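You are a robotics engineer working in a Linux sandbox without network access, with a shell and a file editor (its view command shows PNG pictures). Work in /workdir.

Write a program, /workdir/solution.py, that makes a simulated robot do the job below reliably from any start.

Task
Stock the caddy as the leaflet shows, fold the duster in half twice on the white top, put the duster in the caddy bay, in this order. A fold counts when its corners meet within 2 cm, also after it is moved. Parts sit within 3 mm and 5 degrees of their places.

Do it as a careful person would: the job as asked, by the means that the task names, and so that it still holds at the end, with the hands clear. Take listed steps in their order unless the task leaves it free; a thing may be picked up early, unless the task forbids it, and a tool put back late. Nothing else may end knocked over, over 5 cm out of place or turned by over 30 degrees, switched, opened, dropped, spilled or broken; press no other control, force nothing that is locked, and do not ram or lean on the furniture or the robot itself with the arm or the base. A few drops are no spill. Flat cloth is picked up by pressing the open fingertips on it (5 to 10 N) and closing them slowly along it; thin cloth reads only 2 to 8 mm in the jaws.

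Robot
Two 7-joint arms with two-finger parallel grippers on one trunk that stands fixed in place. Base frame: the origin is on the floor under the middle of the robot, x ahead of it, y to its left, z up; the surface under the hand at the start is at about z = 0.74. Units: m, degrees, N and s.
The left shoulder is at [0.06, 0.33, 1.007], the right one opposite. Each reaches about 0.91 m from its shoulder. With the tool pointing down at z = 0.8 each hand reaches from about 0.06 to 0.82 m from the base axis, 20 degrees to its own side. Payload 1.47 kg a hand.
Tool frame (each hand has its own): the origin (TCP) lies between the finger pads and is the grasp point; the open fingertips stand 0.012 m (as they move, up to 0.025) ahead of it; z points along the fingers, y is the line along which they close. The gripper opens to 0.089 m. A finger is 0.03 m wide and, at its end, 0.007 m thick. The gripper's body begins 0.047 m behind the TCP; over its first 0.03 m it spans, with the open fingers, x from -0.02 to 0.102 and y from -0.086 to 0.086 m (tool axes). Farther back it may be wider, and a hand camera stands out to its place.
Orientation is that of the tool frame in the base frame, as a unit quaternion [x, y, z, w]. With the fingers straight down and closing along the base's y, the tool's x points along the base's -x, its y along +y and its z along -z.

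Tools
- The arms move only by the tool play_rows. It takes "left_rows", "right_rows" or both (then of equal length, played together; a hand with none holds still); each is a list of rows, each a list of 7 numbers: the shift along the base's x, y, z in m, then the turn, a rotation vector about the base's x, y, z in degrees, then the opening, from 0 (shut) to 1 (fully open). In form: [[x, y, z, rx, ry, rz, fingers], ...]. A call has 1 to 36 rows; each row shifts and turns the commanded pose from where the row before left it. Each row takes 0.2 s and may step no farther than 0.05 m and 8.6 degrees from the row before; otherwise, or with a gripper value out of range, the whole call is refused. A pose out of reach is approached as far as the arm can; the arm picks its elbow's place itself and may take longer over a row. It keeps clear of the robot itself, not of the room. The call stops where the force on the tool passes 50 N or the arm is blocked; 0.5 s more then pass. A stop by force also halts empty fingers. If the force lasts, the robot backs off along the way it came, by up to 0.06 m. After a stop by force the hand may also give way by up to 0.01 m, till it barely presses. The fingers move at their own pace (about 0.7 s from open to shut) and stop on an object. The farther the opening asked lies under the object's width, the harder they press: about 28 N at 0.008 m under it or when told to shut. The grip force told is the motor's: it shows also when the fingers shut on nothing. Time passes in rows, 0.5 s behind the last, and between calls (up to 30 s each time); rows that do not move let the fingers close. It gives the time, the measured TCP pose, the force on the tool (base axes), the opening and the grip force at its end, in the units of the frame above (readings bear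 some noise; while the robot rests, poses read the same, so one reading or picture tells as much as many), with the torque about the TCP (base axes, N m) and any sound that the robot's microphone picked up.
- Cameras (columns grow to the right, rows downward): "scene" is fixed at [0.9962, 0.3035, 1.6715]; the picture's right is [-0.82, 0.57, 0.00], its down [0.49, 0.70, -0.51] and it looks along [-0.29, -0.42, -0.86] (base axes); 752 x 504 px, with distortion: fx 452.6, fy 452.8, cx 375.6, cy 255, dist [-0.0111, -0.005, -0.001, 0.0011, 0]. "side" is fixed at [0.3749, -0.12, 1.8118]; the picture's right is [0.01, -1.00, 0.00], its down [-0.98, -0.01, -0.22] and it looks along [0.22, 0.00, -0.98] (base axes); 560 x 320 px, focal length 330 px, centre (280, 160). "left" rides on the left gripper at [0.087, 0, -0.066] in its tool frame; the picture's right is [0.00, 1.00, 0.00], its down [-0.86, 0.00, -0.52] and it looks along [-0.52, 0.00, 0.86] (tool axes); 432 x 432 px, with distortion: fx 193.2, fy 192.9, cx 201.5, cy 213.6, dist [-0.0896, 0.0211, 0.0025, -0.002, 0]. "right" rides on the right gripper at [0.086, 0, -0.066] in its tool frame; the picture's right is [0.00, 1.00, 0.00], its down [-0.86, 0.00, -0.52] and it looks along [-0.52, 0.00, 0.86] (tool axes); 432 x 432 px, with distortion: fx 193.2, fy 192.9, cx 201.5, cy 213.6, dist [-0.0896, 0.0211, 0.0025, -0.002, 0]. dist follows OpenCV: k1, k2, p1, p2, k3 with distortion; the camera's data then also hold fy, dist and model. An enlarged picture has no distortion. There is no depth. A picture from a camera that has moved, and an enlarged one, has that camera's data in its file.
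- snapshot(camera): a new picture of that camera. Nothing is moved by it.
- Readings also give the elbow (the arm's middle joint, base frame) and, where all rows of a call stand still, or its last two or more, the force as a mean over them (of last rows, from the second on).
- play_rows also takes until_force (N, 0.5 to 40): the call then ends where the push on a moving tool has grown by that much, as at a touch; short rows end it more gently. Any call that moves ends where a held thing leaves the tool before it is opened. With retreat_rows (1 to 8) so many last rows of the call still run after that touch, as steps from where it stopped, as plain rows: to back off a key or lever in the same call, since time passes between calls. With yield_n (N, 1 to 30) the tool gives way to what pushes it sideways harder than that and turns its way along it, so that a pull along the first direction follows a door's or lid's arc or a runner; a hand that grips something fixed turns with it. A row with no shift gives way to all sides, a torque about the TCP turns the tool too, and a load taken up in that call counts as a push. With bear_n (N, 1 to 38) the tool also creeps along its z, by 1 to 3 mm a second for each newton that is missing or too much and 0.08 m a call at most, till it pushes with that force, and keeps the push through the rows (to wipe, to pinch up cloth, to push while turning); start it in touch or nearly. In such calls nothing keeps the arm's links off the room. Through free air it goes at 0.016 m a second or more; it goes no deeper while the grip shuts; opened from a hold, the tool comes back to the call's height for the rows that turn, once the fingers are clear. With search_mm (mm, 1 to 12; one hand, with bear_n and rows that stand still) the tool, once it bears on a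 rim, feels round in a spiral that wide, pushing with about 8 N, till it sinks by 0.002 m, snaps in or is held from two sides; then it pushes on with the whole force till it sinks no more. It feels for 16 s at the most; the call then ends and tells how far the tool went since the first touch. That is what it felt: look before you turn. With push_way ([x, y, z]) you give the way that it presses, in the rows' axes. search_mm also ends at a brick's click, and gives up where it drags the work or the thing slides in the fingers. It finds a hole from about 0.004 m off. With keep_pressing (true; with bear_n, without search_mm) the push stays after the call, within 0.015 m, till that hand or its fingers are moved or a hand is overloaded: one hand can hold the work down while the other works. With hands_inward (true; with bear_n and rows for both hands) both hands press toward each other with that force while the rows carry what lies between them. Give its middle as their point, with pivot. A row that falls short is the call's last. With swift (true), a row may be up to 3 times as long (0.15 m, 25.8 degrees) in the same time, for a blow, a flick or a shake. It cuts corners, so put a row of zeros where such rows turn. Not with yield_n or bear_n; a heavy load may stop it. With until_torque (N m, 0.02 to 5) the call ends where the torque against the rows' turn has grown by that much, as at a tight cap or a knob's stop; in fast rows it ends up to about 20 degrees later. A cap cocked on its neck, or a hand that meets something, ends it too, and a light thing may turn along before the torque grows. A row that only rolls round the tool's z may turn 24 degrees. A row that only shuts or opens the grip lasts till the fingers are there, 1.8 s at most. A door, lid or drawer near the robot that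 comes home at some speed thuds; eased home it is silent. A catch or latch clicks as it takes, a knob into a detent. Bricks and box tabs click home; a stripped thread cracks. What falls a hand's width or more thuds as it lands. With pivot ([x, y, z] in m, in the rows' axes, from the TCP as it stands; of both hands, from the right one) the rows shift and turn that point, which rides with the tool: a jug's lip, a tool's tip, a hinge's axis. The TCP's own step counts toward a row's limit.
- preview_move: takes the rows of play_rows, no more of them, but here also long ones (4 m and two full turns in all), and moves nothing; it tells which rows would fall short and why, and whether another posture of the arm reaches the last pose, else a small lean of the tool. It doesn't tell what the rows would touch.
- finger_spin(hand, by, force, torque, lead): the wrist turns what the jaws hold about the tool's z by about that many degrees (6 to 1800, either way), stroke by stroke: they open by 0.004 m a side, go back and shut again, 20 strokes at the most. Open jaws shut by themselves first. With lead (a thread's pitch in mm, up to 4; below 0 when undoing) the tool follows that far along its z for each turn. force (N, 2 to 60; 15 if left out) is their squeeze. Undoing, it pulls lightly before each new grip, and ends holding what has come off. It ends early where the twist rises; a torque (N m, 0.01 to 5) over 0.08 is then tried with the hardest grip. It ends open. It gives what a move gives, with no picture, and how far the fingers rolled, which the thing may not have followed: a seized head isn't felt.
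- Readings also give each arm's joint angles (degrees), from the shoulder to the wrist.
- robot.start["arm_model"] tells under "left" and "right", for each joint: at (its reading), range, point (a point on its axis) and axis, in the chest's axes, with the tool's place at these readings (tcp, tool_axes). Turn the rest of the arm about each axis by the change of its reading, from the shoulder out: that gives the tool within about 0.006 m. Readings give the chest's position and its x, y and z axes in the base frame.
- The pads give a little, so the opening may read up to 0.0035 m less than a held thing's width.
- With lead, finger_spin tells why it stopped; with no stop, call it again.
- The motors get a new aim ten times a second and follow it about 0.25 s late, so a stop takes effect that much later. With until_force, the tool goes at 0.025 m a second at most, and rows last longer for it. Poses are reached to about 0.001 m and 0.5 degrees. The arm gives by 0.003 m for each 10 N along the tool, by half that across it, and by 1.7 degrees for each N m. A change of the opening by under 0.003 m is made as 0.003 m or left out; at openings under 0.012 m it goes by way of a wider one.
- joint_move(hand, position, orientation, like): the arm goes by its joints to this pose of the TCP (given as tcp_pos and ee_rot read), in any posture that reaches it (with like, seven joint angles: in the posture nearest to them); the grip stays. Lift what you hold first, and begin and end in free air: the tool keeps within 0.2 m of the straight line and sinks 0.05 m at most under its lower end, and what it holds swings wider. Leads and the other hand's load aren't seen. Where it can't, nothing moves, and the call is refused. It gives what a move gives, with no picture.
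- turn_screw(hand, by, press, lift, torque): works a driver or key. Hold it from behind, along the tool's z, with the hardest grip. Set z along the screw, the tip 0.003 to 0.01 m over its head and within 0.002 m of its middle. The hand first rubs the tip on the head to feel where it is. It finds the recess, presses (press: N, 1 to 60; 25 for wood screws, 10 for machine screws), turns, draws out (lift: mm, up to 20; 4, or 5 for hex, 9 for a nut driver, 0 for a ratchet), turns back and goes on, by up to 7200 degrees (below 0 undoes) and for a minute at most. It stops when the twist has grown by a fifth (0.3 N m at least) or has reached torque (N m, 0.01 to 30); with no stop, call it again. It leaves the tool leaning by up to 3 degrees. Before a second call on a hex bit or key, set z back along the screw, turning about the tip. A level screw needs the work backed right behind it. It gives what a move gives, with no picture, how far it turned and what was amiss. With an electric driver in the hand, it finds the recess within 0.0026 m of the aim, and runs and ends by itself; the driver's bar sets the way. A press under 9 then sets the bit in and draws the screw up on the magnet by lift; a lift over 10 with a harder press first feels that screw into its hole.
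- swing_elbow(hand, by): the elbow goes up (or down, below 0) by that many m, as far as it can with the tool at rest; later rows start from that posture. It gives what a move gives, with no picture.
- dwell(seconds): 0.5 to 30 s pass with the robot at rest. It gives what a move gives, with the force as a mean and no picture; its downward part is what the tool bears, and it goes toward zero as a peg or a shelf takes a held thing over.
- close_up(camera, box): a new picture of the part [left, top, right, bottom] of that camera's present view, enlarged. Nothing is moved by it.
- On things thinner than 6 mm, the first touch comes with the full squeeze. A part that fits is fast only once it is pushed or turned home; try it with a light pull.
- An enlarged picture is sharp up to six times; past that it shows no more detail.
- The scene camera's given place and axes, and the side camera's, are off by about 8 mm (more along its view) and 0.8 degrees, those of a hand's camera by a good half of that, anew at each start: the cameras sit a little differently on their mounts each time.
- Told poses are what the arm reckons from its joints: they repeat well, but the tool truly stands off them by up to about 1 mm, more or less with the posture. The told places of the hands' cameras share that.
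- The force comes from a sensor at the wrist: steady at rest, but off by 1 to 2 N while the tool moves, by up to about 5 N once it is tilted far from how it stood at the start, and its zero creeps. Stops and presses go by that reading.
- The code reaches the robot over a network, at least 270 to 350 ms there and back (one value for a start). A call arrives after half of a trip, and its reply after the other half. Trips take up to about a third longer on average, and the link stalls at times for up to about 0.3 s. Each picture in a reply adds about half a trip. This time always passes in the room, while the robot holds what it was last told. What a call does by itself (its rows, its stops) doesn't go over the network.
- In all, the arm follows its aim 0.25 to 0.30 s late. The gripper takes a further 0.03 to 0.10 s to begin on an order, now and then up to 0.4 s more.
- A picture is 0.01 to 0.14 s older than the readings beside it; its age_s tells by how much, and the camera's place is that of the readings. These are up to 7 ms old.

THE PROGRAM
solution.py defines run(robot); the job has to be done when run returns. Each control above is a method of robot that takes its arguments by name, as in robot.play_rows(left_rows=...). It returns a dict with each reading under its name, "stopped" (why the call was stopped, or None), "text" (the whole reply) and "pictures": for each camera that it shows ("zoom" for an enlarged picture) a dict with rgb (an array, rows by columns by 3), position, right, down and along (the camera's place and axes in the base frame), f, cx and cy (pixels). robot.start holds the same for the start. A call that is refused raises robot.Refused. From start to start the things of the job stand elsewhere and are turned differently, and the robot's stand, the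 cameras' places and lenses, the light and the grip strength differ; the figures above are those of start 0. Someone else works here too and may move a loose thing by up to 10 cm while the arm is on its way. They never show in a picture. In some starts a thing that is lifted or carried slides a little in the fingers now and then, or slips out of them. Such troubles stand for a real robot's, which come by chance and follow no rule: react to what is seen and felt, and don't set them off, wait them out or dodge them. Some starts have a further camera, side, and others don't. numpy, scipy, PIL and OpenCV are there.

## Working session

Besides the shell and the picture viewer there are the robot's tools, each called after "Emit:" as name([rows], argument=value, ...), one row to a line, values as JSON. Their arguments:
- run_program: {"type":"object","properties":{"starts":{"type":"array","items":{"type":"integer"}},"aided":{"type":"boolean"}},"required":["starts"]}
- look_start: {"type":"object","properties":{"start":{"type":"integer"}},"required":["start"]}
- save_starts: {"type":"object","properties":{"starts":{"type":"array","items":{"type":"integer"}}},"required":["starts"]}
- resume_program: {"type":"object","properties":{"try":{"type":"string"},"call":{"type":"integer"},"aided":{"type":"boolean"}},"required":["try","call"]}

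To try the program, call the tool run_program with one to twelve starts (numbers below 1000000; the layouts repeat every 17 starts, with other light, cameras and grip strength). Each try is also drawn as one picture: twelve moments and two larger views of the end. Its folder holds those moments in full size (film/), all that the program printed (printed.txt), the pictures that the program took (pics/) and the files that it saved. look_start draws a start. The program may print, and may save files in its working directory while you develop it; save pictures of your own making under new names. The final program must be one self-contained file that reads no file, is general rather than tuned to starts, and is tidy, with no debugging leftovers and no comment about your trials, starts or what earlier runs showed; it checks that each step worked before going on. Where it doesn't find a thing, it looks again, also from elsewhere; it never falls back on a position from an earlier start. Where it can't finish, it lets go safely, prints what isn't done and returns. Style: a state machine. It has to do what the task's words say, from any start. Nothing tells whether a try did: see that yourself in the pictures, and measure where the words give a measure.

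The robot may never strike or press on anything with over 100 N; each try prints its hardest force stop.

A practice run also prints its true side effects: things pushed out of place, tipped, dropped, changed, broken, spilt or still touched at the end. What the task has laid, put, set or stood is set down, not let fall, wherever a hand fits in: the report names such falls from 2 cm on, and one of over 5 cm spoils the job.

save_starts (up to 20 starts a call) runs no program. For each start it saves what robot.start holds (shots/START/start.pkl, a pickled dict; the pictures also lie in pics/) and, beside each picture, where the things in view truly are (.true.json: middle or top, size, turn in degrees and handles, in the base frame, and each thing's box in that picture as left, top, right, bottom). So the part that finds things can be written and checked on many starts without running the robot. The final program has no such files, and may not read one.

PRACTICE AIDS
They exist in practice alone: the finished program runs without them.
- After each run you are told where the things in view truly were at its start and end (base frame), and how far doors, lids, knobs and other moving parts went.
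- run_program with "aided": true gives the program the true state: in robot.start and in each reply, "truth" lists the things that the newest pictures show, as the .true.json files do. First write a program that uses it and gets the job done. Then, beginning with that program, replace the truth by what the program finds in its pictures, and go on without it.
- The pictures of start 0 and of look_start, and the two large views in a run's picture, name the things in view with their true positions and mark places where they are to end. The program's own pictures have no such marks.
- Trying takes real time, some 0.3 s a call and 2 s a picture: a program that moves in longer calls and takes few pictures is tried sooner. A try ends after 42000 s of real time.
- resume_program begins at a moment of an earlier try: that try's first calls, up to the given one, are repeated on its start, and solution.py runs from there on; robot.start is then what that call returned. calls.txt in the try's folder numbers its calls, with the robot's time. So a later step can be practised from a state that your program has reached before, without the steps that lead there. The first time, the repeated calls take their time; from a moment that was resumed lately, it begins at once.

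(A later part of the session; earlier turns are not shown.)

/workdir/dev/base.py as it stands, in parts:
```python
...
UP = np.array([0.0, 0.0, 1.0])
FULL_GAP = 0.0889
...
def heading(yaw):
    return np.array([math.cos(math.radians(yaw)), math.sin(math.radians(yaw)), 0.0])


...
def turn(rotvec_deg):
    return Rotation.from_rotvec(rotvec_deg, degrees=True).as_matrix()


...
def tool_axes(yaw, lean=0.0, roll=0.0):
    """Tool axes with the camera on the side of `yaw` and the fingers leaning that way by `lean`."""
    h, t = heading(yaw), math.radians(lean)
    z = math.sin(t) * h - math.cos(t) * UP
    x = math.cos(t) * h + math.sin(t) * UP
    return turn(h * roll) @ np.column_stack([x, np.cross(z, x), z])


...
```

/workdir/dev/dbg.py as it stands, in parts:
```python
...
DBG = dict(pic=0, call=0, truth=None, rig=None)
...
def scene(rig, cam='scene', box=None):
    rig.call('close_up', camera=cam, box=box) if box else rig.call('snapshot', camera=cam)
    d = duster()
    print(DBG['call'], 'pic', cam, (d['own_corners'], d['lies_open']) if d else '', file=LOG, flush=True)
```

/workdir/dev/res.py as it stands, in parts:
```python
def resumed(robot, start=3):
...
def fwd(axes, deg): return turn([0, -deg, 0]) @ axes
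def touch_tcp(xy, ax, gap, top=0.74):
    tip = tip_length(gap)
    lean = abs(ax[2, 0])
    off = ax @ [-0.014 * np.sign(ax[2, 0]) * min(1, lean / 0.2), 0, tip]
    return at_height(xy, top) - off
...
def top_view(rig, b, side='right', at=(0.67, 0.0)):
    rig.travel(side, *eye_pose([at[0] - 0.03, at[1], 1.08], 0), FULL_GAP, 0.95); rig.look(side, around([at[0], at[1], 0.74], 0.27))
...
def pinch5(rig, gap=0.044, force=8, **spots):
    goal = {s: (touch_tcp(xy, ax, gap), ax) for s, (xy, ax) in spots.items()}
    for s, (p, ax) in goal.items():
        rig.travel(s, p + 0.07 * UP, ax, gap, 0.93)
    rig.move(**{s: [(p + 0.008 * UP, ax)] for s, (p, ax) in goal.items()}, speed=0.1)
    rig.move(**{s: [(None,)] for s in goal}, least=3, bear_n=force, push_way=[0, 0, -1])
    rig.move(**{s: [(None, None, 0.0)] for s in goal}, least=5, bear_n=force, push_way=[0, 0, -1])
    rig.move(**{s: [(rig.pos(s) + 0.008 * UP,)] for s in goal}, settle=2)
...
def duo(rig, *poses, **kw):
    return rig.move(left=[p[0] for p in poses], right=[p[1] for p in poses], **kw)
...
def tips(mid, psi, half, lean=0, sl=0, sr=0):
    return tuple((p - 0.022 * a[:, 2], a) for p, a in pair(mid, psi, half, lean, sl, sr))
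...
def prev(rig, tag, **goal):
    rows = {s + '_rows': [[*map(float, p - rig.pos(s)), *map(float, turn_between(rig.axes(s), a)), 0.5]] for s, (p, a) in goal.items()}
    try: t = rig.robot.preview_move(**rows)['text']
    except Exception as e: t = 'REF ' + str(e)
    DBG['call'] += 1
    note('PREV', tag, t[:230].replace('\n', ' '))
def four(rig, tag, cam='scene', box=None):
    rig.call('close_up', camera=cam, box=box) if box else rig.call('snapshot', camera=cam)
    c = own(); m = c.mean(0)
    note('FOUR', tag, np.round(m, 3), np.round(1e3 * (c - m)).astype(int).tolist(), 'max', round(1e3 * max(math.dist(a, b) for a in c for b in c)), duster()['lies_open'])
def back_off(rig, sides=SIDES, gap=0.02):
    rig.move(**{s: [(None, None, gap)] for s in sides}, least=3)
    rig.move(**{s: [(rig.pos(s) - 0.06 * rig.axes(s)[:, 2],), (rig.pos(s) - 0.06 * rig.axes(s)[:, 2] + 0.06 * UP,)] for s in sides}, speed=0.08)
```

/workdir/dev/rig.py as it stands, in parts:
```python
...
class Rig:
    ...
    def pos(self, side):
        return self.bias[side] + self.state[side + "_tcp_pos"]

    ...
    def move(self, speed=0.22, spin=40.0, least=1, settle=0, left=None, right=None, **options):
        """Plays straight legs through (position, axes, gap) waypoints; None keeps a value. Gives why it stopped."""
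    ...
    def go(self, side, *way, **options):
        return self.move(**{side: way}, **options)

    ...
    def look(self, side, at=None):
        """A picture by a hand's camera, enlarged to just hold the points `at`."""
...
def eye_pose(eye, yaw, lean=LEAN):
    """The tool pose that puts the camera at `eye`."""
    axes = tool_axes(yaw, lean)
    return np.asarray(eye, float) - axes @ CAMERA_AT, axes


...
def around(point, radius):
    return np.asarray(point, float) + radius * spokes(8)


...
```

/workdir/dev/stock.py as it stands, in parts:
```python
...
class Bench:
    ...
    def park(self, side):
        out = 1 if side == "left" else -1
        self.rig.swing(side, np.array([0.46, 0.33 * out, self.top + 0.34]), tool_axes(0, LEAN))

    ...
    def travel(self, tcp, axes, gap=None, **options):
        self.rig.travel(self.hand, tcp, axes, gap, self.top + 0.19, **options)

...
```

View /workdir/v/a.png

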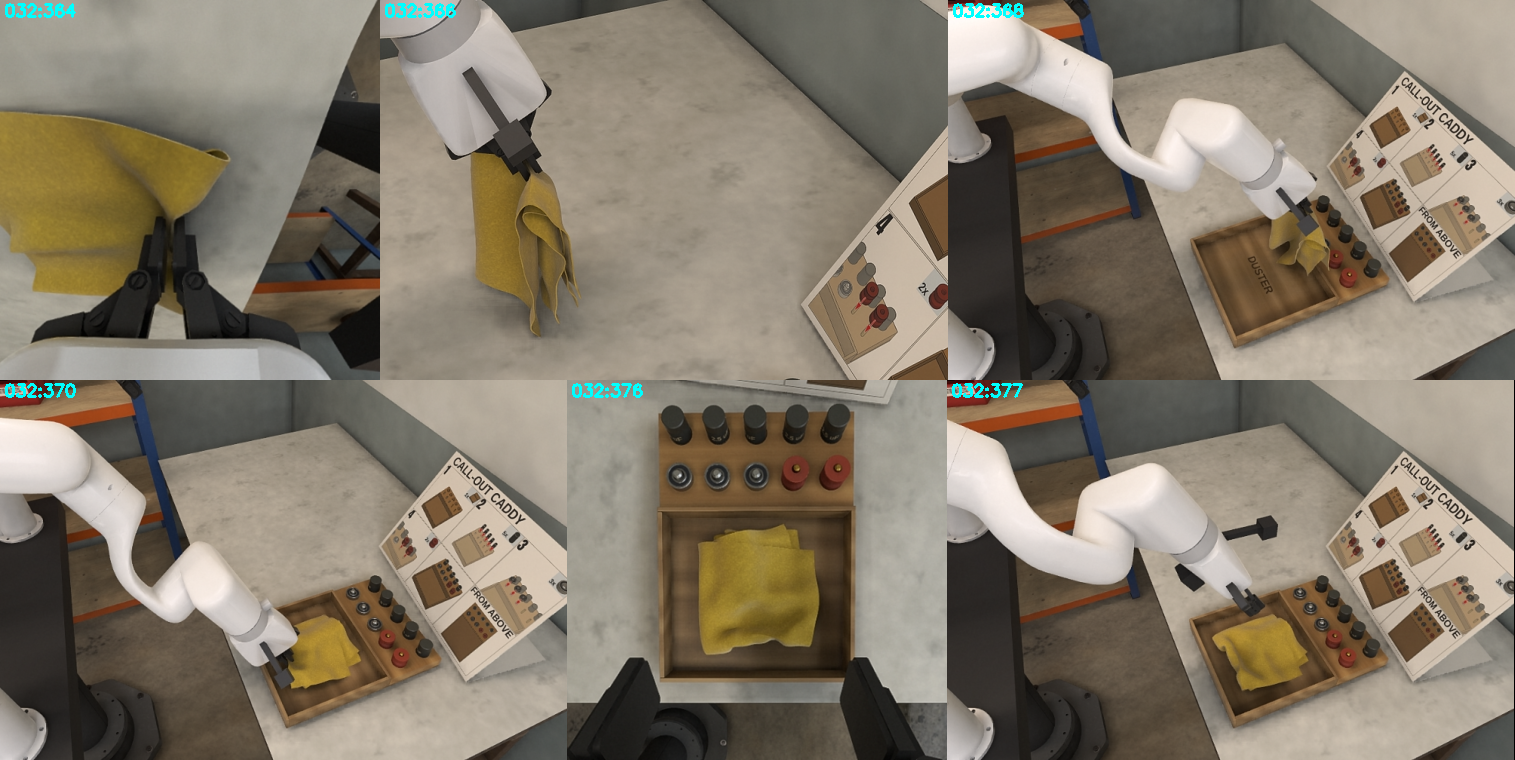

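```bash
cd /workdir/dev && cat > x16.py <<'E'
def run(robot):
    DBG['first'] = 358
    rig, b = resumed(robot)
    ax = tool_axes(45, 0); d = heading(135); c = np.array([0.716, -0.097, 0])
    pinch5(rig, gap=0.06, force=11, right=(c + 0.044 * d, ax)); rig.look('right'); four(rig, 'pinched', box=[300, 60, 560, 260])
    def T(x, y, z, l=0): 
        a = turn(l * heading(45)) @ ax; return (np.array([x, y, z]) - 0.022 * a[:, 2], a)
    rig.go('right', T(0.64, -0.02, 0.86), T(0.61, -0.02, 0.975), speed=0.08); four(rig, 'up', box=[300, 60, 560, 260])
    rig.go('right', T(0.575, -0.285, 0.975), speed=0.1); four(rig, 'over')
    rig.go('right', T(0.58, -0.29, 0.93), T(0.68, -0.41, 0.79), T(0.70, -0.435, 0.762), speed=0.06); four(rig, 'laid')
    rig.go('right', (None,), least=2, bear_n=4, push_way=[0, 0, -1])
    rig.go('right', (None, None, 0.055), least=5, bear_n=4, push_way=[0, 0, -1])
    rig.go('right', (rig.pos('right') + 0.08 * UP,))
    top_view(rig, b, at=(0.68, -0.375)); four(rig, 'free')
E
./mk base.py cam.py caddy.py parts.py rig.py stock.py dbg.py res.py x16.py
```

```text
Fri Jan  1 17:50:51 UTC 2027
```

Emit:
resume_program(try="031_start3", call=358, aided=true)

```text
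start 3: the program ran to its end; ended at 765 s after 19 calls; force stops 0; side effects: none; picture: runs/033_start3/film.png
truly, at the start (base frame, m): spare capacitor middle [0.548, -0.193, 0.766], turned -87.0 degrees; spare capacitor middle [0.653, -0.166, 0.766], turned -114.0 degrees; spare capacitor middle [0.678, 0.064, 0.766], turned -128.0 degrees; spare capacitor middle [0.766, -0.102, 0.766], turned -54.0 degrees; spare capacitor middle [0.764, -0.191, 0.766], turned -120.0 degrees; spare bearing middle [0.706, -0.071, 0.745], turned -85.0 degrees; spare bearing middle [0.596, -0.124, 0.745], turned -72.0 degrees; spare bearing middle [0.54, -0.128, 0.745], turned -92.0 degrees; rubber bobbin middle [0.624, -0.019, 0.753], turned -110.0 degrees; rubber bobbin middle [0.822, -0.156, 0.753], turned -71.0 degrees; duster middle [0.671, 0.211, 0.761], its own corners [[0.72, 0.25, 0.741], [0.786, 0.159, 0.742], [0.646, 0.246, 0.792], [0.588, 0.315, 0.744]], 22% lying open; white top top [0.845, -0.065, 0.74], turned -90.0 degrees; caddy bay top [0.649, -0.375, 0.746], turned -90.0 degrees
truly, at the end (base frame, m): spare capacitor middle [0.857, -0.423, 0.772], turned -93.0 degrees; spare capacitor middle [0.858, -0.471, 0.772], turned -119.0 degrees; spare capacitor middle [0.857, -0.374, 0.772], turned -147.0 degrees; spare capacitor middle [0.857, -0.327, 0.772], turned -63.0 degrees; spare capacitor middle [0.857, -0.279, 0.772], turned -127.0 degrees; spare bearing middle [0.799, -0.326, 0.773], turned -98.0 degrees; spare bearing middle [0.799, -0.279, 0.773], turned -82.0 degrees; spare bearing middle [0.799, -0.375, 0.773], turned -105.0 degrees; rubber bobbin middle [0.798, -0.422, 0.781], turned -126.0 degrees; rubber bobbin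 middle [0.799, -0.471, 0.781], turned -78.0 degrees; duster middle [0.628, -0.34, 0.762], its own corners [[0.723, -0.478, 0.748], [0.687, -0.428, 0.749], [0.618, -0.219, 0.75], [0.622, -0.23, 0.757]], 31% lying open; white top top [0.845, -0.065, 0.74], turned -90.0 degrees; caddy bay top [0.65, -0.375, 0.746], turned -90.0 degrees; wooden caddy middle [0.711, -0.375, 0.769], turned -90.0 degrees; caddy leaflet middle [1.031, -0.357, 0.873], turned -97.0 degrees
```

```bash
cd /workdir/dev && ./ll 033 . 160; ./show 4 300 033:359-390 > /dev/null
```

```text
359 t725.0/3 |r[ .685 -.066 .830] F[ 1. -.4 -.2] g60.5/0 
360 t726.9/6 |r[ .685 -.066 .769] F[ .6 . -.1] g60.5/0 
361 t728.9/17 |r[ .687 -.065 .765] F[ .9 -.1 8.2] g60.5/2 
362 t737.2/77 |r[ .688 -.066 .770] F[ 2.2 -1.7 10.5] g4.4/9 
363 t738.8/87 |r[ .686 -.066 .770] F[2.2 . 3. ] g4.0/8 
364 pic right ([[.699,-.083,.745][.706,-.087,.744][.707,-.08,.742][.701,-.083,.741]],.24)
 # FOUR pinched [ .703 -.083 .743] [[-4,0,2][3,-4,1][4,3,-1][-2,0,-2]] max 9 .24
366 t744.2/126 |r[ .609 -.020 .995] F[ .8 -.6 -.5] g4.0/8 
 # FOUR up [ .629 -.072 .846] [[-5,41,112][-5,39,98][12,-39,-106][-2,-40,-106]] max 233 .13
368 t748.5/151 |r[ .574 -.285 .996] F[ 1. -.2 -.5] g4.0/8 
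 # FOUR over [ .609 -.263 .848] [[-20,-33,111][-19,-34,98][23,42,-107][15,24,-103]] max 235 .14
370 t755.2/188 |r[ .701 -.436 .783] F[.6 .2 .3] g4.0/8 
 # FOUR laid [ .663 -.331 .751] [[53,-116,-3][33,-99,-4][-46,114,0][-41,102,7]] max 250 .28
372 t757.1/205 |r[ .700 -.435 .781 ] F[.8 .1 .6] g4.0/8 
373 t760.0/225 |r[ .700 -.435 .772] F[ 1.1 -1.2 2.6] g55.2/0 
374 t761.3/234 |r[ .700 -.435 .850] F[ 1. -.4 -.6] g55.2/0 
375 t763.8/237 |r[ .609 -.374 .979] F[ .6 -.3 .8] g88.9/0 
376 pic right ([[.723,-.478,.748][.687,-.428,.749][.618,-.219,.75][.622,-.23,.757]],.31)
 # FOUR free [ .662 -.339 .751] [[60,-139,-3][25,-89,-2][-44,120,-1][-40,109,6]] max 279 .31
```

View /workdir/v/a.png

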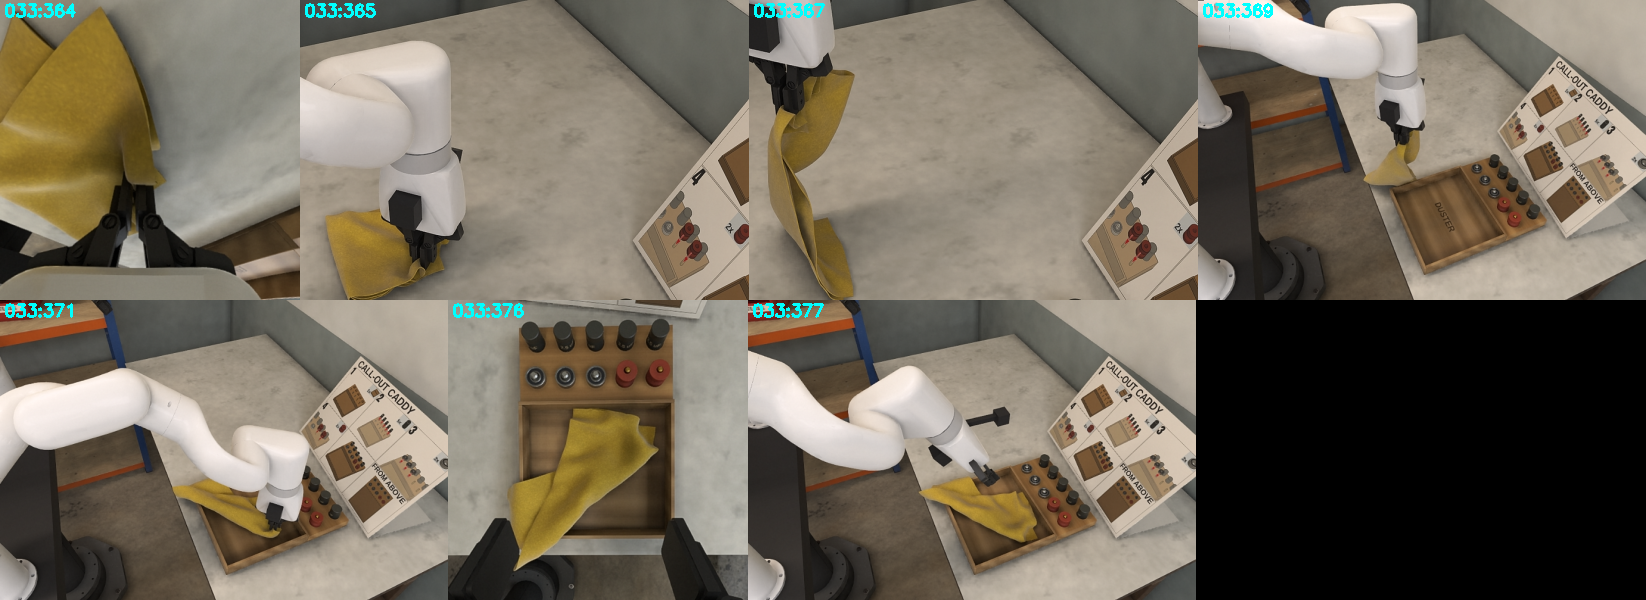

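```bash
cd /workdir/dev && cat > x17.py <<'E'
def run(robot):
    DBG['first'] = 358
    rig, b = resumed(robot)
    m = np.array([0.639, -0.02, 0]); down = dict(bear_n=5, push_way=[0, 0, -1]); B = [300, 60, 560, 260]
    ax = tool_axes(90, 0); p = touch_tcp(m, ax, 0.085)
    rig.travel('right', p + 0.06 * UP, ax, 0.085, 0.93); rig.go('right', (p + 0.008 * UP,))
    rig.go('right', (None,), least=3, **down)
    rig.go('right', (None, tool_axes(0, 0)), spin=25, **down); four(rig, 'quarter', box=B)
    rig.go('right', (None, tool_axes(-90, 0)), spin=25, **down); four(rig, 'half', box=B)
    rig.go('right', (p + 0.02 * UP,), (None, tool_axes(0, 0)), (p + 0.008 * UP,))
    rig.go('right', (None,), least=3, **down)
    rig.go('right', (rig.pos('right') - [0.085, 0, 0],), speed=0.05, **down)
    rig.go('right', (rig.pos('right') + 0.08 * UP,)); four(rig, 'slid', box=B)
    top_view(rig, b, at=(0.6, -0.02))
    rig.move(left=[([0.45, 0.1, 0.9], fwd(tool_axes(90, 0), 60))], right=[([0.45, -0.15, 0.9], fwd(tool_axes(-90, 0), 60))])
    for lean, sl, sr in [(90, -25, -10), (75, -25, -10), (60, -25, -10)]:
        l, r = tips([0.495, -0.02, 0.74], 0, 0.065, lean, sl, sr)
        prev(rig, lean, left=l, right=r)
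E
./mk base.py cam.py caddy.py parts.py rig.py stock.py dbg.py res.py x17.py
```

```text
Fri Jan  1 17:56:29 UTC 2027
```

Emit:
resume_program(try="031_start3", call=358, aided=true)

```text
start 3: the program crashed; ended at 741 s after 8 calls; force stops 0; side effects: none; picture: runs/034_start3/film.png
truly, at the start (base frame, m): spare capacitor middle [0.548, -0.193, 0.766], turned -87.0 degrees; spare capacitor middle [0.653, -0.166, 0.766], turned -114.0 degrees; spare capacitor middle [0.678, 0.064, 0.766], turned -128.0 degrees; spare capacitor middle [0.766, -0.102, 0.766], turned -54.0 degrees; spare capacitor middle [0.764, -0.191, 0.766], turned -120.0 degrees; spare bearing middle [0.706, -0.071, 0.745], turned -85.0 degrees; spare bearing middle [0.596, -0.124, 0.745], turned -72.0 degrees; spare bearing middle [0.54, -0.128, 0.745], turned -92.0 degrees; rubber bobbin middle [0.624, -0.019, 0.753], turned -110.0 degrees; rubber bobbin middle [0.822, -0.156, 0.753], turned -71.0 degrees; duster middle [0.671, 0.211, 0.761], its own corners [[0.72, 0.25, 0.741], [0.786, 0.159, 0.742], [0.646, 0.246, 0.792], [0.588, 0.315, 0.744]], 22% lying open; white top top [0.845, -0.065, 0.74], turned -90.0 degrees; caddy bay top [0.649, -0.375, 0.746], turned -90.0 degrees
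truly, at the end (base frame, m): spare capacitor middle [0.857, -0.423, 0.772], turned -93.0 degrees; spare capacitor middle [0.858, -0.471, 0.772], turned -119.0 degrees; spare capacitor middle [0.857, -0.374, 0.772], turned -147.0 degrees; spare capacitor middle [0.857, -0.327, 0.772], turned -63.0 degrees; spare capacitor middle [0.857, -0.279, 0.772], turned -127.0 degrees; spare bearing middle [0.799, -0.326, 0.773], turned -98.0 degrees; spare bearing middle [0.799, -0.279, 0.773], turned -82.0 degrees; spare bearing middle [0.799, -0.375, 0.773], turned -105.0 degrees; rubber bobbin middle [0.798, -0.422, 0.781], turned -126.0 degrees; rubber bobbin middle [0.799, -0.471, 0.781], turned -78.0 degrees; duster middle [0.636, -0.021, 0.744], its own corners [[0.559, 0.063, 0.744], [0.554, 0.06, 0.741], [0.555, 0.049, 0.741], [0.561, 0.054, 0.741]], 27% lying open; white top top [0.845, -0.065, 0.74], turned -90.0 degrees; caddy bay top [0.65, -0.375, 0.746], turned -90.0 degrees; wooden caddy middle [0.711, -0.375, 0.769], turned -90.0 degrees
Traceback (most recent call last):
  File "solution.py", line 1371, in run
    rig.go('right', (p + 0.02 * UP,), (None, tool_axes(0, 0)), (p + 0.008 * UP,))
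    ~~~~~~^^^^^^^^^^^^^^^^^^^^^^^^^^^^^^^^^^^^^^^^^^^^^^^^^^^^^^^^^^^^^^^^^^^^^^^
  File "solution.py", line 678, in go
    return self.move(**{side: way}, **options)
           ~~~~~~~~~^^^^^^^^^^^^^^^^^^^^^^^^^^
  File "solution.py", line 668, in move
    raise Trouble("something slipped out of the fingers")
<run_path>.Trouble: something slipped out of the fingers
```

```bash
cd /workdir/dev && ./ll 034 . 200; ./show 4 300 034:359-390 > /dev/null
```

```text
359 t725.9/4 |r[ .64 -.020 .814 ] F[ .6 -.1 .2] g86.0/0 
360 t727.2/6 |r[ .639 -.019 .761] F[.8 .1 .2] g86.0/0 
361 t729.4/19 |r[ .64 -.018 .758] F[-.3 -.6 5.8] g84.0/3 
362 t734.0/52 |r[ .640 -.019 .758] F[1.6 . 5.1] g83.6/2 
 # FOUR quarter [ .563 -.1 .742] [[-6,1,2][-4,-3,0][7,-1,-1][2,5,-1]] max 13 .26
364 t739.3/87 |r[ .640 -.019 .758] F[ .2 -.9 5.8] g83.6/2 
 # FOUR half [.558 .056 .742] [[2,7,2][-3,4,-1][-1,-7,-1][4,-2,-1]] max 15 .26
366 t741.3/97 |r[ .637 -.02 .770] F[ 1. -.2 -.1] g86.0/0 ['stopped in row 3 (right hand): the held thing left the tool; the commanded pose is now the measured one']
```

View /workdir/v/a.png

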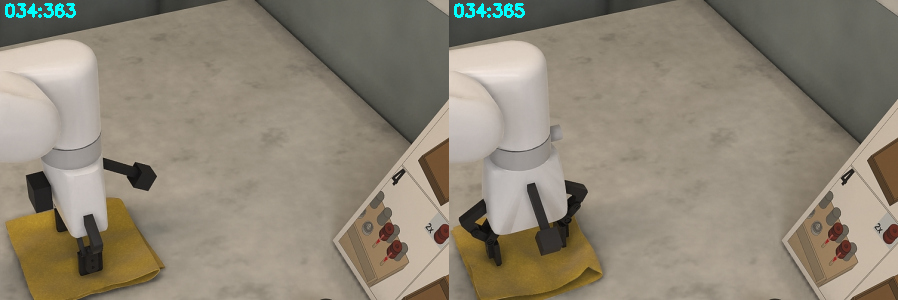

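```bash
cd /workdir/dev && cat > x18.py <<'E'
def run(robot):
    DBG['first'] = 366
    rig, b = resumed(robot)
    m = np.array([0.639, -0.02, 0]); down = dict(bear_n=5, push_way=[0, 0, -1]); B = [380, 40, 640, 240]
    ax = tool_axes(0, 0); p = touch_tcp(m, ax, 0.08)
    rig.go('right', (p + 0.02 * UP, None, 0.08), (None, ax), (p + 0.008 * UP,))
    rig.go('right', (None,), least=3, **down)
    rig.go('right', (rig.pos('right') - [0.088, 0, 0],), speed=0.05, **down)
    rig.go('right', (rig.pos('right') + 0.01 * UP, None, FULL_GAP), (rig.pos('right') + 0.08 * UP,)); four(rig, 'slid', box=B)
    rig.travel('right', *eye_pose([0.53, -0.02, 1.0], 0), FULL_GAP, 0.95); rig.look('right', around([0.55, -0.02, 0.74], 0.14))
    rig.move(left=[([0.45, 0.12, 0.9], fwd(tool_axes(90, 0), 60))], right=[([0.45, -0.15, 0.9], fwd(tool_axes(-90, 0), 60))])
    for lean, sl, sr in [(90, -25, -10), (75, -25, -10), (60, -25, -10)]:
        l, r = tips([0.495, -0.02, 0.74], 0, 0.065, lean, sl, sr)
        prev(rig, lean, left=l, right=r)
    def T(x, z, l=75): return tips([x, -0.02, z], 0, 0.066, l, -20, -12)
    rig.move(left=[(None, None, 0.06)], right=[(None, None, 0.06)])
    duo(rig, T(0.44, 0.80), T(0.44, 0.735), speed=0.12); rig.look('left'); rig.look('right'); scene(rig, box=B)
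E
./mk base.py cam.py caddy.py parts.py rig.py stock.py dbg.py res.py x18.py
```

```text
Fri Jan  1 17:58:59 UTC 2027
```

Emit:
resume_program(try="034_start3", call=366, aided=true)

```text
start 3: the program ran to its end; ended at 764 s after 16 calls; force stops 0; side effects: none; picture: runs/035_start3/film.png
truly, at the start (base frame, m): spare capacitor middle [0.548, -0.193, 0.766], turned -87.0 degrees; spare capacitor middle [0.653, -0.166, 0.766], turned -114.0 degrees; spare capacitor middle [0.678, 0.064, 0.766], turned -128.0 degrees; spare capacitor middle [0.766, -0.102, 0.766], turned -54.0 degrees; spare capacitor middle [0.764, -0.191, 0.766], turned -120.0 degrees; spare bearing middle [0.706, -0.071, 0.745], turned -85.0 degrees; spare bearing middle [0.596, -0.124, 0.745], turned -72.0 degrees; spare bearing middle [0.54, -0.128, 0.745], turned -92.0 degrees; rubber bobbin middle [0.624, -0.019, 0.753], turned -110.0 degrees; rubber bobbin middle [0.822, -0.156, 0.753], turned -71.0 degrees; duster middle [0.671, 0.211, 0.761], its own corners [[0.72, 0.25, 0.741], [0.786, 0.159, 0.742], [0.646, 0.246, 0.792], [0.588, 0.315, 0.744]], 22% lying open; white top top [0.845, -0.065, 0.74], turned -90.0 degrees; caddy bay top [0.649, -0.375, 0.746], turned -90.0 degrees
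truly, at the end (base frame, m): spare capacitor middle [0.857, -0.423, 0.772], turned -93.0 degrees; spare capacitor middle [0.858, -0.471, 0.772], turned -119.0 degrees; spare capacitor middle [0.857, -0.374, 0.772], turned -147.0 degrees; spare capacitor middle [0.857, -0.327, 0.772], turned -63.0 degrees; spare capacitor middle [0.857, -0.279, 0.772], turned -127.0 degrees; spare bearing middle [0.799, -0.326, 0.773], turned -98.0 degrees; spare bearing middle [0.799, -0.279, 0.773], turned -82.0 degrees; spare bearing middle [0.799, -0.375, 0.773], turned -105.0 degrees; rubber bobbin middle [0.798, -0.422, 0.781], turned -126.0 degrees; rubber bobbin middle [0.799, -0.471, 0.781], turned -78.0 degrees; duster middle [0.551, -0.02, 0.743], its own corners [[0.474, 0.065, 0.74], [0.472, 0.061, 0.731], [0.475, 0.05, 0.73], [0.479, 0.055, 0.732]], 27% lying open; white top top [0.845, -0.065, 0.74], turned -90.0 degrees; caddy bay top [0.65, -0.375, 0.746], turned -90.0 degrees; wooden caddy middle [0.711, -0.375, 0.769], turned -90.0 degrees
```

```bash
cd /workdir/dev && ./ll 035 . 260; ./show 5 330 035:367-390 > /dev/null
```

```text
367 t744.6/94 |r[ .638 -.019 .763] F[ 1.1 -.1 .1] g80.1/0 
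368 t746.1/97 |r[ .639 -.019 .76 ] F[-.6 -1.1 4.8] g80.3/2 
369 t748.8/108 |r[ .554 -.019 .759] F[ 3.1 -.1 5. ] g80.7/1 
370 t750.4/111 |r[ .550 -.020 .835] F[ 1. -.3 . ] g88.4/0 
 # FOUR slid [.475 .058 .733] [[-1,7,7][-3,3,-2][0,-8,-3][4,-3,-1]] max 18 .27
372 t752.7/114 |r[ .488 -.019 .900] F[ .5 -.4 .9] g88.9/0 
373 pic right ([[.474,.065,.74][.472,.061,.731][.475,.05,.73][.479,.055,.732]],.27)
374 t757.2/117 |l[.449 .120 .900] F[ 1.7 -1.3 .3] g24.9/0 |r[ .450 -.150 .900] F[-.3 -.8 2. ] g88.9/0 
 # PREV 90 left hand would fall short: row 1 (row 1: the arm would meet the other arm; short by .033 m and 7.0 degrees; another posture of the arm reaches the last pose)
 # PREV 75 every row is in reach
 # PREV 60 every row is in reach
378 t759.9/119 |l[.449 .120 .900] F[ 1.8 -1.2 .4] g60.1/0 |r[ .450 -.150 .900] F[-.2 -1.1 2. ] g59.6/0 
379 t762.0/121 |l[.419 .053 .796] F[ 1.1 -.9 -.5] g60.1/0 |r[ .418 -.090 .783] F[-.9 -2.1 2.6] g59.6/0 ["left hand out of reach,approached as far as the arm can: row 6 (row 6: the arm would meet the robot's body; short by .014 m and .0 degrees)"]
380 pic left ([[.474,.065,.74][.472,.061,.731][.475,.05,.73][.479,.055,.732]],.27)
381 pic right ([[.474,.065,.74][.472,.061,.731][.475,.05,.73][.479,.055,.732]],.27)
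382 pic scene ([[.474,.065,.74][.472,.061,.731][.475,.05,.73][.479,.055,.732]],.27)
```

View /workdir/v/a.png

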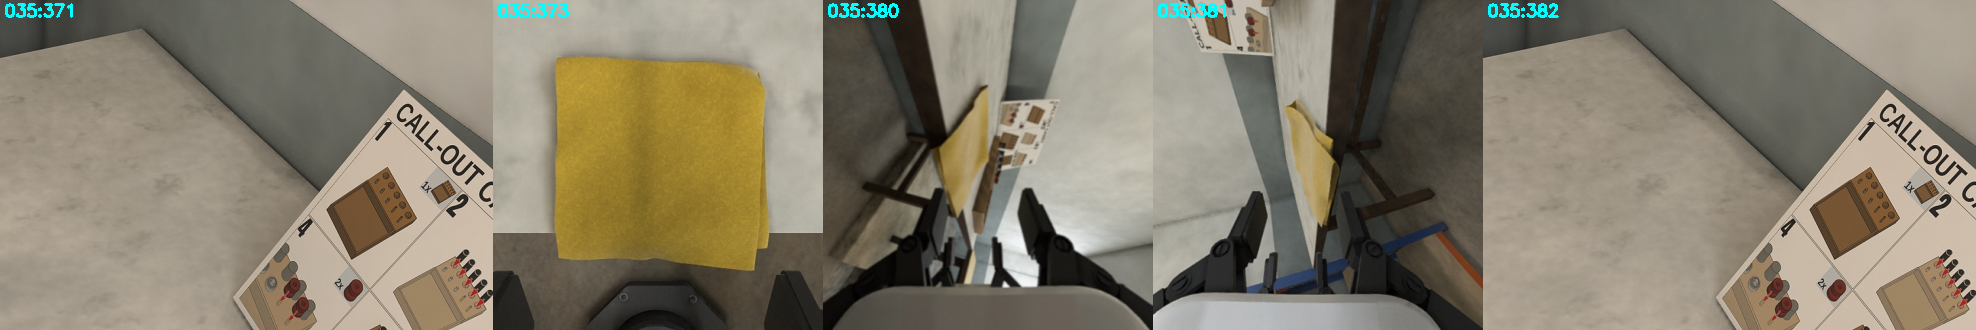

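```bash
cd /workdir/dev && cat > x19.py <<'E'
def run(robot):
    DBG['first'] = 374
    rig, b = resumed(robot); B = [150, 150, 450, 380]
    def T(x, z, l=65, y=-0.022, sl=-20, sr=-12): return tips([x, y, z], 0, 0.065, l, sl, sr)
    rig.move(left=[(None, None, 0.07)], right=[(None, None, 0.07)])
    duo(rig, T(0.47, 0.81), T(0.47, 0.742), T(0.492, 0.743), speed=0.1); rig.look('left')
    rig.move(left=[(None, None, 0.0)], right=[(None, None, 0.0)], least=6, settle=2); rig.look('left'); four(rig, 'gripped')
    duo(rig, T(0.50, 0.78), T(0.58, 0.88), T(0.62, 0.925), speed=0.08); four(rig, 'up')
    duo(rig, T(0.70, 0.925, 65, -0.355, -32, -3), speed=0.1); four(rig, 'over', box=B)
    duo(rig, T(0.70, 0.885, 65, -0.355, -32, -3), T(0.62, 0.795, 50, -0.355, -32, -3), T(0.588, 0.766, 35, -0.355, -30, -3), speed=0.06); four(rig, 'laid', box=B)
    back_off(rig, gap=0.022); b.park('left')
    top_view(rig, b, at=(0.68, -0.375)); four(rig, 'free')
E
./mk base.py cam.py caddy.py parts.py rig.py stock.py dbg.py res.py x19.py
```

```text
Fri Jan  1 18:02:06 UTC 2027
```

Emit:
resume_program(try="035_start3", call=374, aided=true)

```text
start 3: the program ran to its end; ended at 804 s after 20 calls; force stops 0; side effects: none; picture: runs/036_start3/film.png
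truly, at the start (base frame, m): spare capacitor middle [0.548, -0.193, 0.766], turned -87.0 degrees; spare capacitor middle [0.653, -0.166, 0.766], turned -114.0 degrees; spare capacitor middle [0.678, 0.064, 0.766], turned -128.0 degrees; spare capacitor middle [0.766, -0.102, 0.766], turned -54.0 degrees; spare capacitor middle [0.764, -0.191, 0.766], turned -120.0 degrees; spare bearing middle [0.706, -0.071, 0.745], turned -85.0 degrees; spare bearing middle [0.596, -0.124, 0.745], turned -72.0 degrees; spare bearing middle [0.54, -0.128, 0.745], turned -92.0 degrees; rubber bobbin middle [0.624, -0.019, 0.753], turned -110.0 degrees; rubber bobbin middle [0.822, -0.156, 0.753], turned -71.0 degrees; duster middle [0.671, 0.211, 0.761], its own corners [[0.72, 0.25, 0.741], [0.786, 0.159, 0.742], [0.646, 0.246, 0.792], [0.588, 0.315, 0.744]], 22% lying open; white top top [0.845, -0.065, 0.74], turned -90.0 degrees; caddy bay top [0.649, -0.375, 0.746], turned -90.0 degrees
truly, at the end (base frame, m): spare capacitor middle [0.855, -0.422, 0.772], turned -94.0 degrees; spare capacitor middle [0.854, -0.47, 0.772], turned -120.0 degrees; spare capacitor middle [0.855, -0.373, 0.772], turned -147.0 degrees; spare capacitor middle [0.856, -0.326, 0.772], turned -64.0 degrees; spare capacitor middle [0.857, -0.278, 0.772], turned -128.0 degrees; spare bearing middle [0.798, -0.325, 0.773], turned -99.0 degrees; spare bearing middle [0.799, -0.277, 0.773], turned -83.0 degrees; spare bearing middle [0.797, -0.373, 0.773], turned -106.0 degrees; rubber bobbin middle [0.796, -0.42, 0.781], turned -127.0 degrees; rubber bobbin middle [0.796, -0.469, 0.781], turned -79.0 degrees; duster middle [0.636, -0.351, 0.75], its own corners [[0.564, -0.266, 0.75], [0.558,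 -0.269, 0.749], [0.559, -0.28, 0.749], [0.555, -0.278, 0.747]], 27% lying open; white top top [0.845, -0.065, 0.74], turned -90.0 degrees; caddy bay top [0.648, -0.371, 0.746], turned -91.0 degrees; wooden caddy middle [0.709, -0.372, 0.769], turned -91.0 degrees; caddy leaflet middle [1.031, -0.357, 0.873], turned -97.0 degrees
```

```bash
cd /workdir/dev && ./ll 036 . 260; ./show 4 300 036:375-400 > /dev/null
```

```text
375 t758.8/30 |l[.449 .120 .900] F[ 1.7 -1.3 .3] g69.5/0 |r[ .450 -.150 .900] F[-.4 -1.1 2.1] g69.5/0 
376 t762.1/32 |l[.473 .050 .751] F[ 1. -.9 -.9] g69.5/0 |r[ .472 -.092 .751] F[-.7 -1.5 2.4] g69.5/0 
377 pic left ([[.474,.065,.74][.472,.061,.731][.475,.05,.73][.479,.055,.732]],.27)
378 t771.4/75 |l[.470 .050 .752] F[-5.6 1. 2.7] g6.4/19 |r[ .472 -.091 .753] F[-.8 -1.4 5.4] g4.4/28 
379 pic left ([[.472,.065,.754][.469,.062,.751][.474,.05,.748][.479,.054,.745]],.26)
 # FOUR gripped [.474 .058 .75 ] [[-2,7,4][-5,4,1][0,-8,-2][5,-4,-5]] max 16 .26
381 t776.8/115 |l[.604 .050 .932] F[ 1.1 -2.1 -1.3] g4.4/28 |r[ .600 -.091 .933] F[-.4 . 2.4] g4.0/28 
 # FOUR up [.607 .058 .931] [[-2,7,2][-4,4,1][1,-8,-1][7,-3,-4]] max 16 .11
383 t781.8/147 |l[ .680 -.28 .933] F[ 1.4 -3.1 -1.9] g4.4/28 |r[ .680 -.422 .934] F[-1. 1.1 2.7] g4.0/28 
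 # FOUR over [ .688 -.272 .93 ] [[-1,8,2][-4,5,1][-1,-8,0][5,-5,-4]] max 16 .11
385 t787.0/180 |l[ .579 -.277 .780] F[ . -2.8 -1.7] g4.4/28 |r[ .575 -.420 .784] F[.5 2.9 1.5] g4.0/28 
 # FOUR laid [ .584 -.271 .777] [[0,8,2][-3,5,3][-1,-8,0][2,-4,-6]] max 16 .24
387 t789.2/201 |l[ .581 -.276 .785] F[ 2.5 -1.2 2.9] g20.9/0 |r[ .575 -.420 .784] F[ .4 -.4 1.4] g22.0/0 
388 t791.8/214 |l[ .549 -.246 .882] F[-.8 . -1.8] g21.6/0 |r[ .540 -.424 .894 ] F[ .4 -.3 1.3] g22.0/0 
389 joint t794.6/216 |l[.458 .330 1.079] F[ .6 -.4 -.2] g21.6/0 
390 t795.9/217 |r[ .541 -.423 .905 ] F[ .3 -.2 1.4] g22.0/0 ['right hand out of reach,approached as far as the arm can: row 1 (row 1: joint 7 at its end (1 is at the shoulder); short by .017 m and 1.0 degrees)']
391 joint t801.1/221 |r[ .609 -.375 .979] F[ .8 -.3 1. ] g22.0/0 
392 t802.8/222 |r[ .608 -.375 .979] F[.8 . 1.3] g88.9/0 
393 pic right ([[.564,-.266,.75][.558,-.269,.749][.559,-.28,.749][.555,-.278,.747]],.27)
 # FOUR free [ .559 -.273 .749] [[5,7,1][-1,4,0][0,-7,0][-4,-5,-2]] max 15 .27
```

View /workdir/v/a.png

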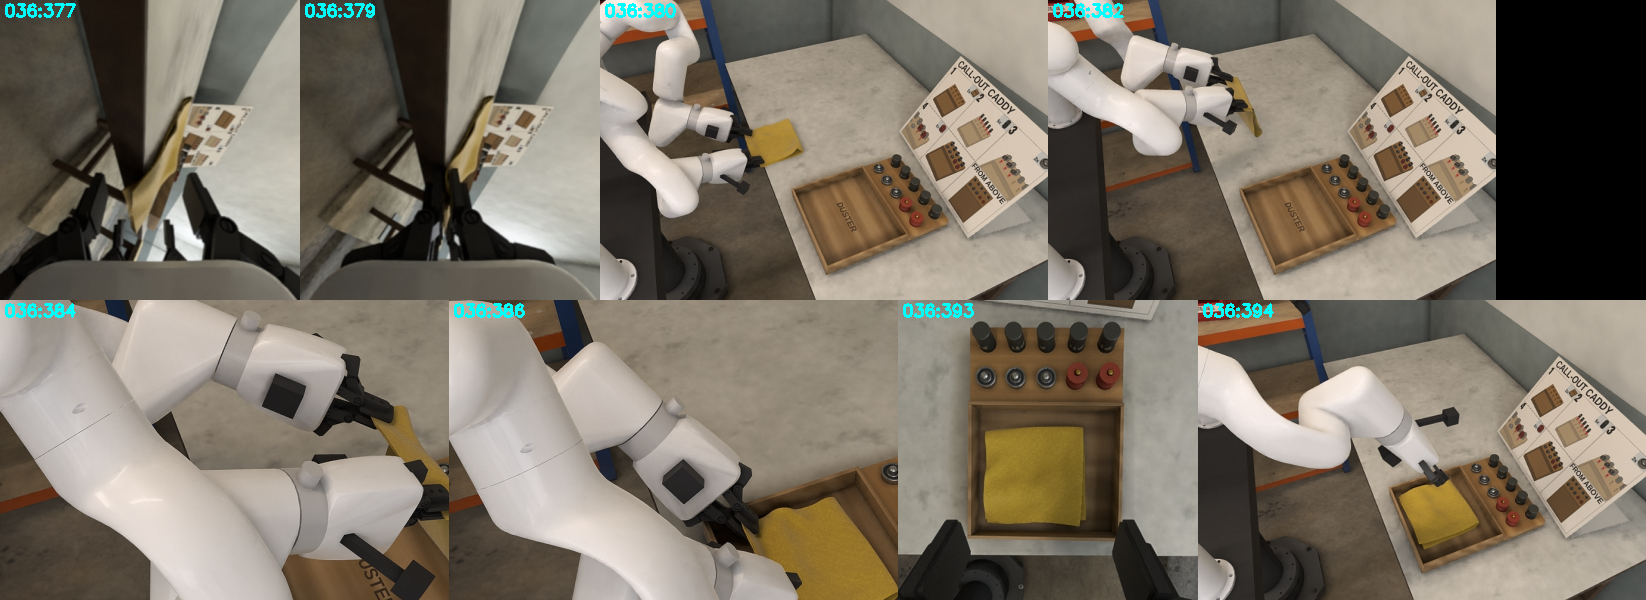

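```bash
cd /workdir/dev && cat x1.py x2.py; ls ../runs/012*/c ../runs/013*/c ../runs/014*/c | grep png | tr '\n' ' '; ./show 6 280 012:189-230 013:200-260 > /dev/null
```

```text
def pinch(rig, side, xy, yaw, lean=0, gap=0.05, top=0.74):
    ax = tool_axes(yaw, lean)
    rig.travel(side, at_height(xy, top + 0.10), ax, gap, 0.93)
    rig.go(side, (at_height(xy, top + 0.045),))
    rig.go(side, (at_height(xy, top + 0.005),), until_force=4)
    rig.go(side, (None, None, 0.0), least=8, bear_n=6)
def run(robot):
    rig, b = resumed(robot)
    rig.go('left', eye_pose([0.67, 0.21, 1.0], 0)); rig.look('left'); rig.look('left', around([0.67, 0.21, 0.76], 0.13))
    c = own()[3]
    pinch(rig, 'left', c[:2] + 0.025 * unit([0.8, -0.6]), -37 + 0)
    scene(rig)
    rig.go('left', ([0.62, 0.25, 0.95],), speed=0.15); scene(rig)
    rig.go('left', ([0.60, 0.15, 1.28], tool_axes(-37, 30)), speed=0.15); scene(rig)
    rig.go('right', ([0.5, -0.25, 1.0], tool_axes(70, 90))); rig.look('right')
    rig.go('right', ([0.5, -0.25, 1.0], tool_axes(70, 120))); rig.look('right')
    scene(rig, 'side')
def run(robot):
    DBG['first'] = 205
    rig, b = resumed(robot)
    b.park('right')
    rig.go('left', ([0.64, 0.0, 1.20], tool_axes(-37, 20)), speed=0.15)
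    rig.go('left', ([0.64, 0.06, 1.12],), ([0.64, 0.36, 0.82], tool_axes(-37, 0)), speed=0.12)
    rig.travel('right', *eye_pose([0.66, 0.05, 1.08], 30), None, 0.95); rig.look('right')
    c = own()[1]; way = unit(at_height(np.array(duster()['centre']) - c, 0))
    pinch(rig, 'right', c + 0.028 * way, bearing_of(way))
    rig.look('right')
    rig.go('left', ([0.64, 0.36, 0.78],)); rig.grip('left', 0.06); rig.go('left', ([0.62, 0.38, 0.92],)); b.park('left')
    rig.go('right', ([0.62, 0.0, 1.27], tool_axes(45, 0)), speed=0.15)
    rig.swing('left', np.array([0.45, 0.33, 1.0]), tool_axes(-60, 90))
    for yaw in (45, 105, -15, -75):
        rig.go('right', ([0.62, 0.0, 1.27], tool_axes(yaw, 0)), settle=5); rig.look('left')
    b.park('left')
    rig.go('right', ([0.64, 0.15, 1.20], tool_axes(60, 30)), speed=0.15)
    rig.go('right', ([0.64, 0.10, 1.10],), ([0.64, -0.20, 0.80], tool_axes(90, 30)), speed=0.12)
    rig.travel('left', *eye_pose([0.66, 0.1, 1.08], -30), None, 0.95); rig.look('left'); scene(rig)
190.png 191.png 196.png 198.png 200.png 202.png 204.png 205.png 210.png 215.png 223.png 225.png 227.png 229.png 234.png 235.png 239.png 246.png 247.png 249.png 254.png 255.png 
```

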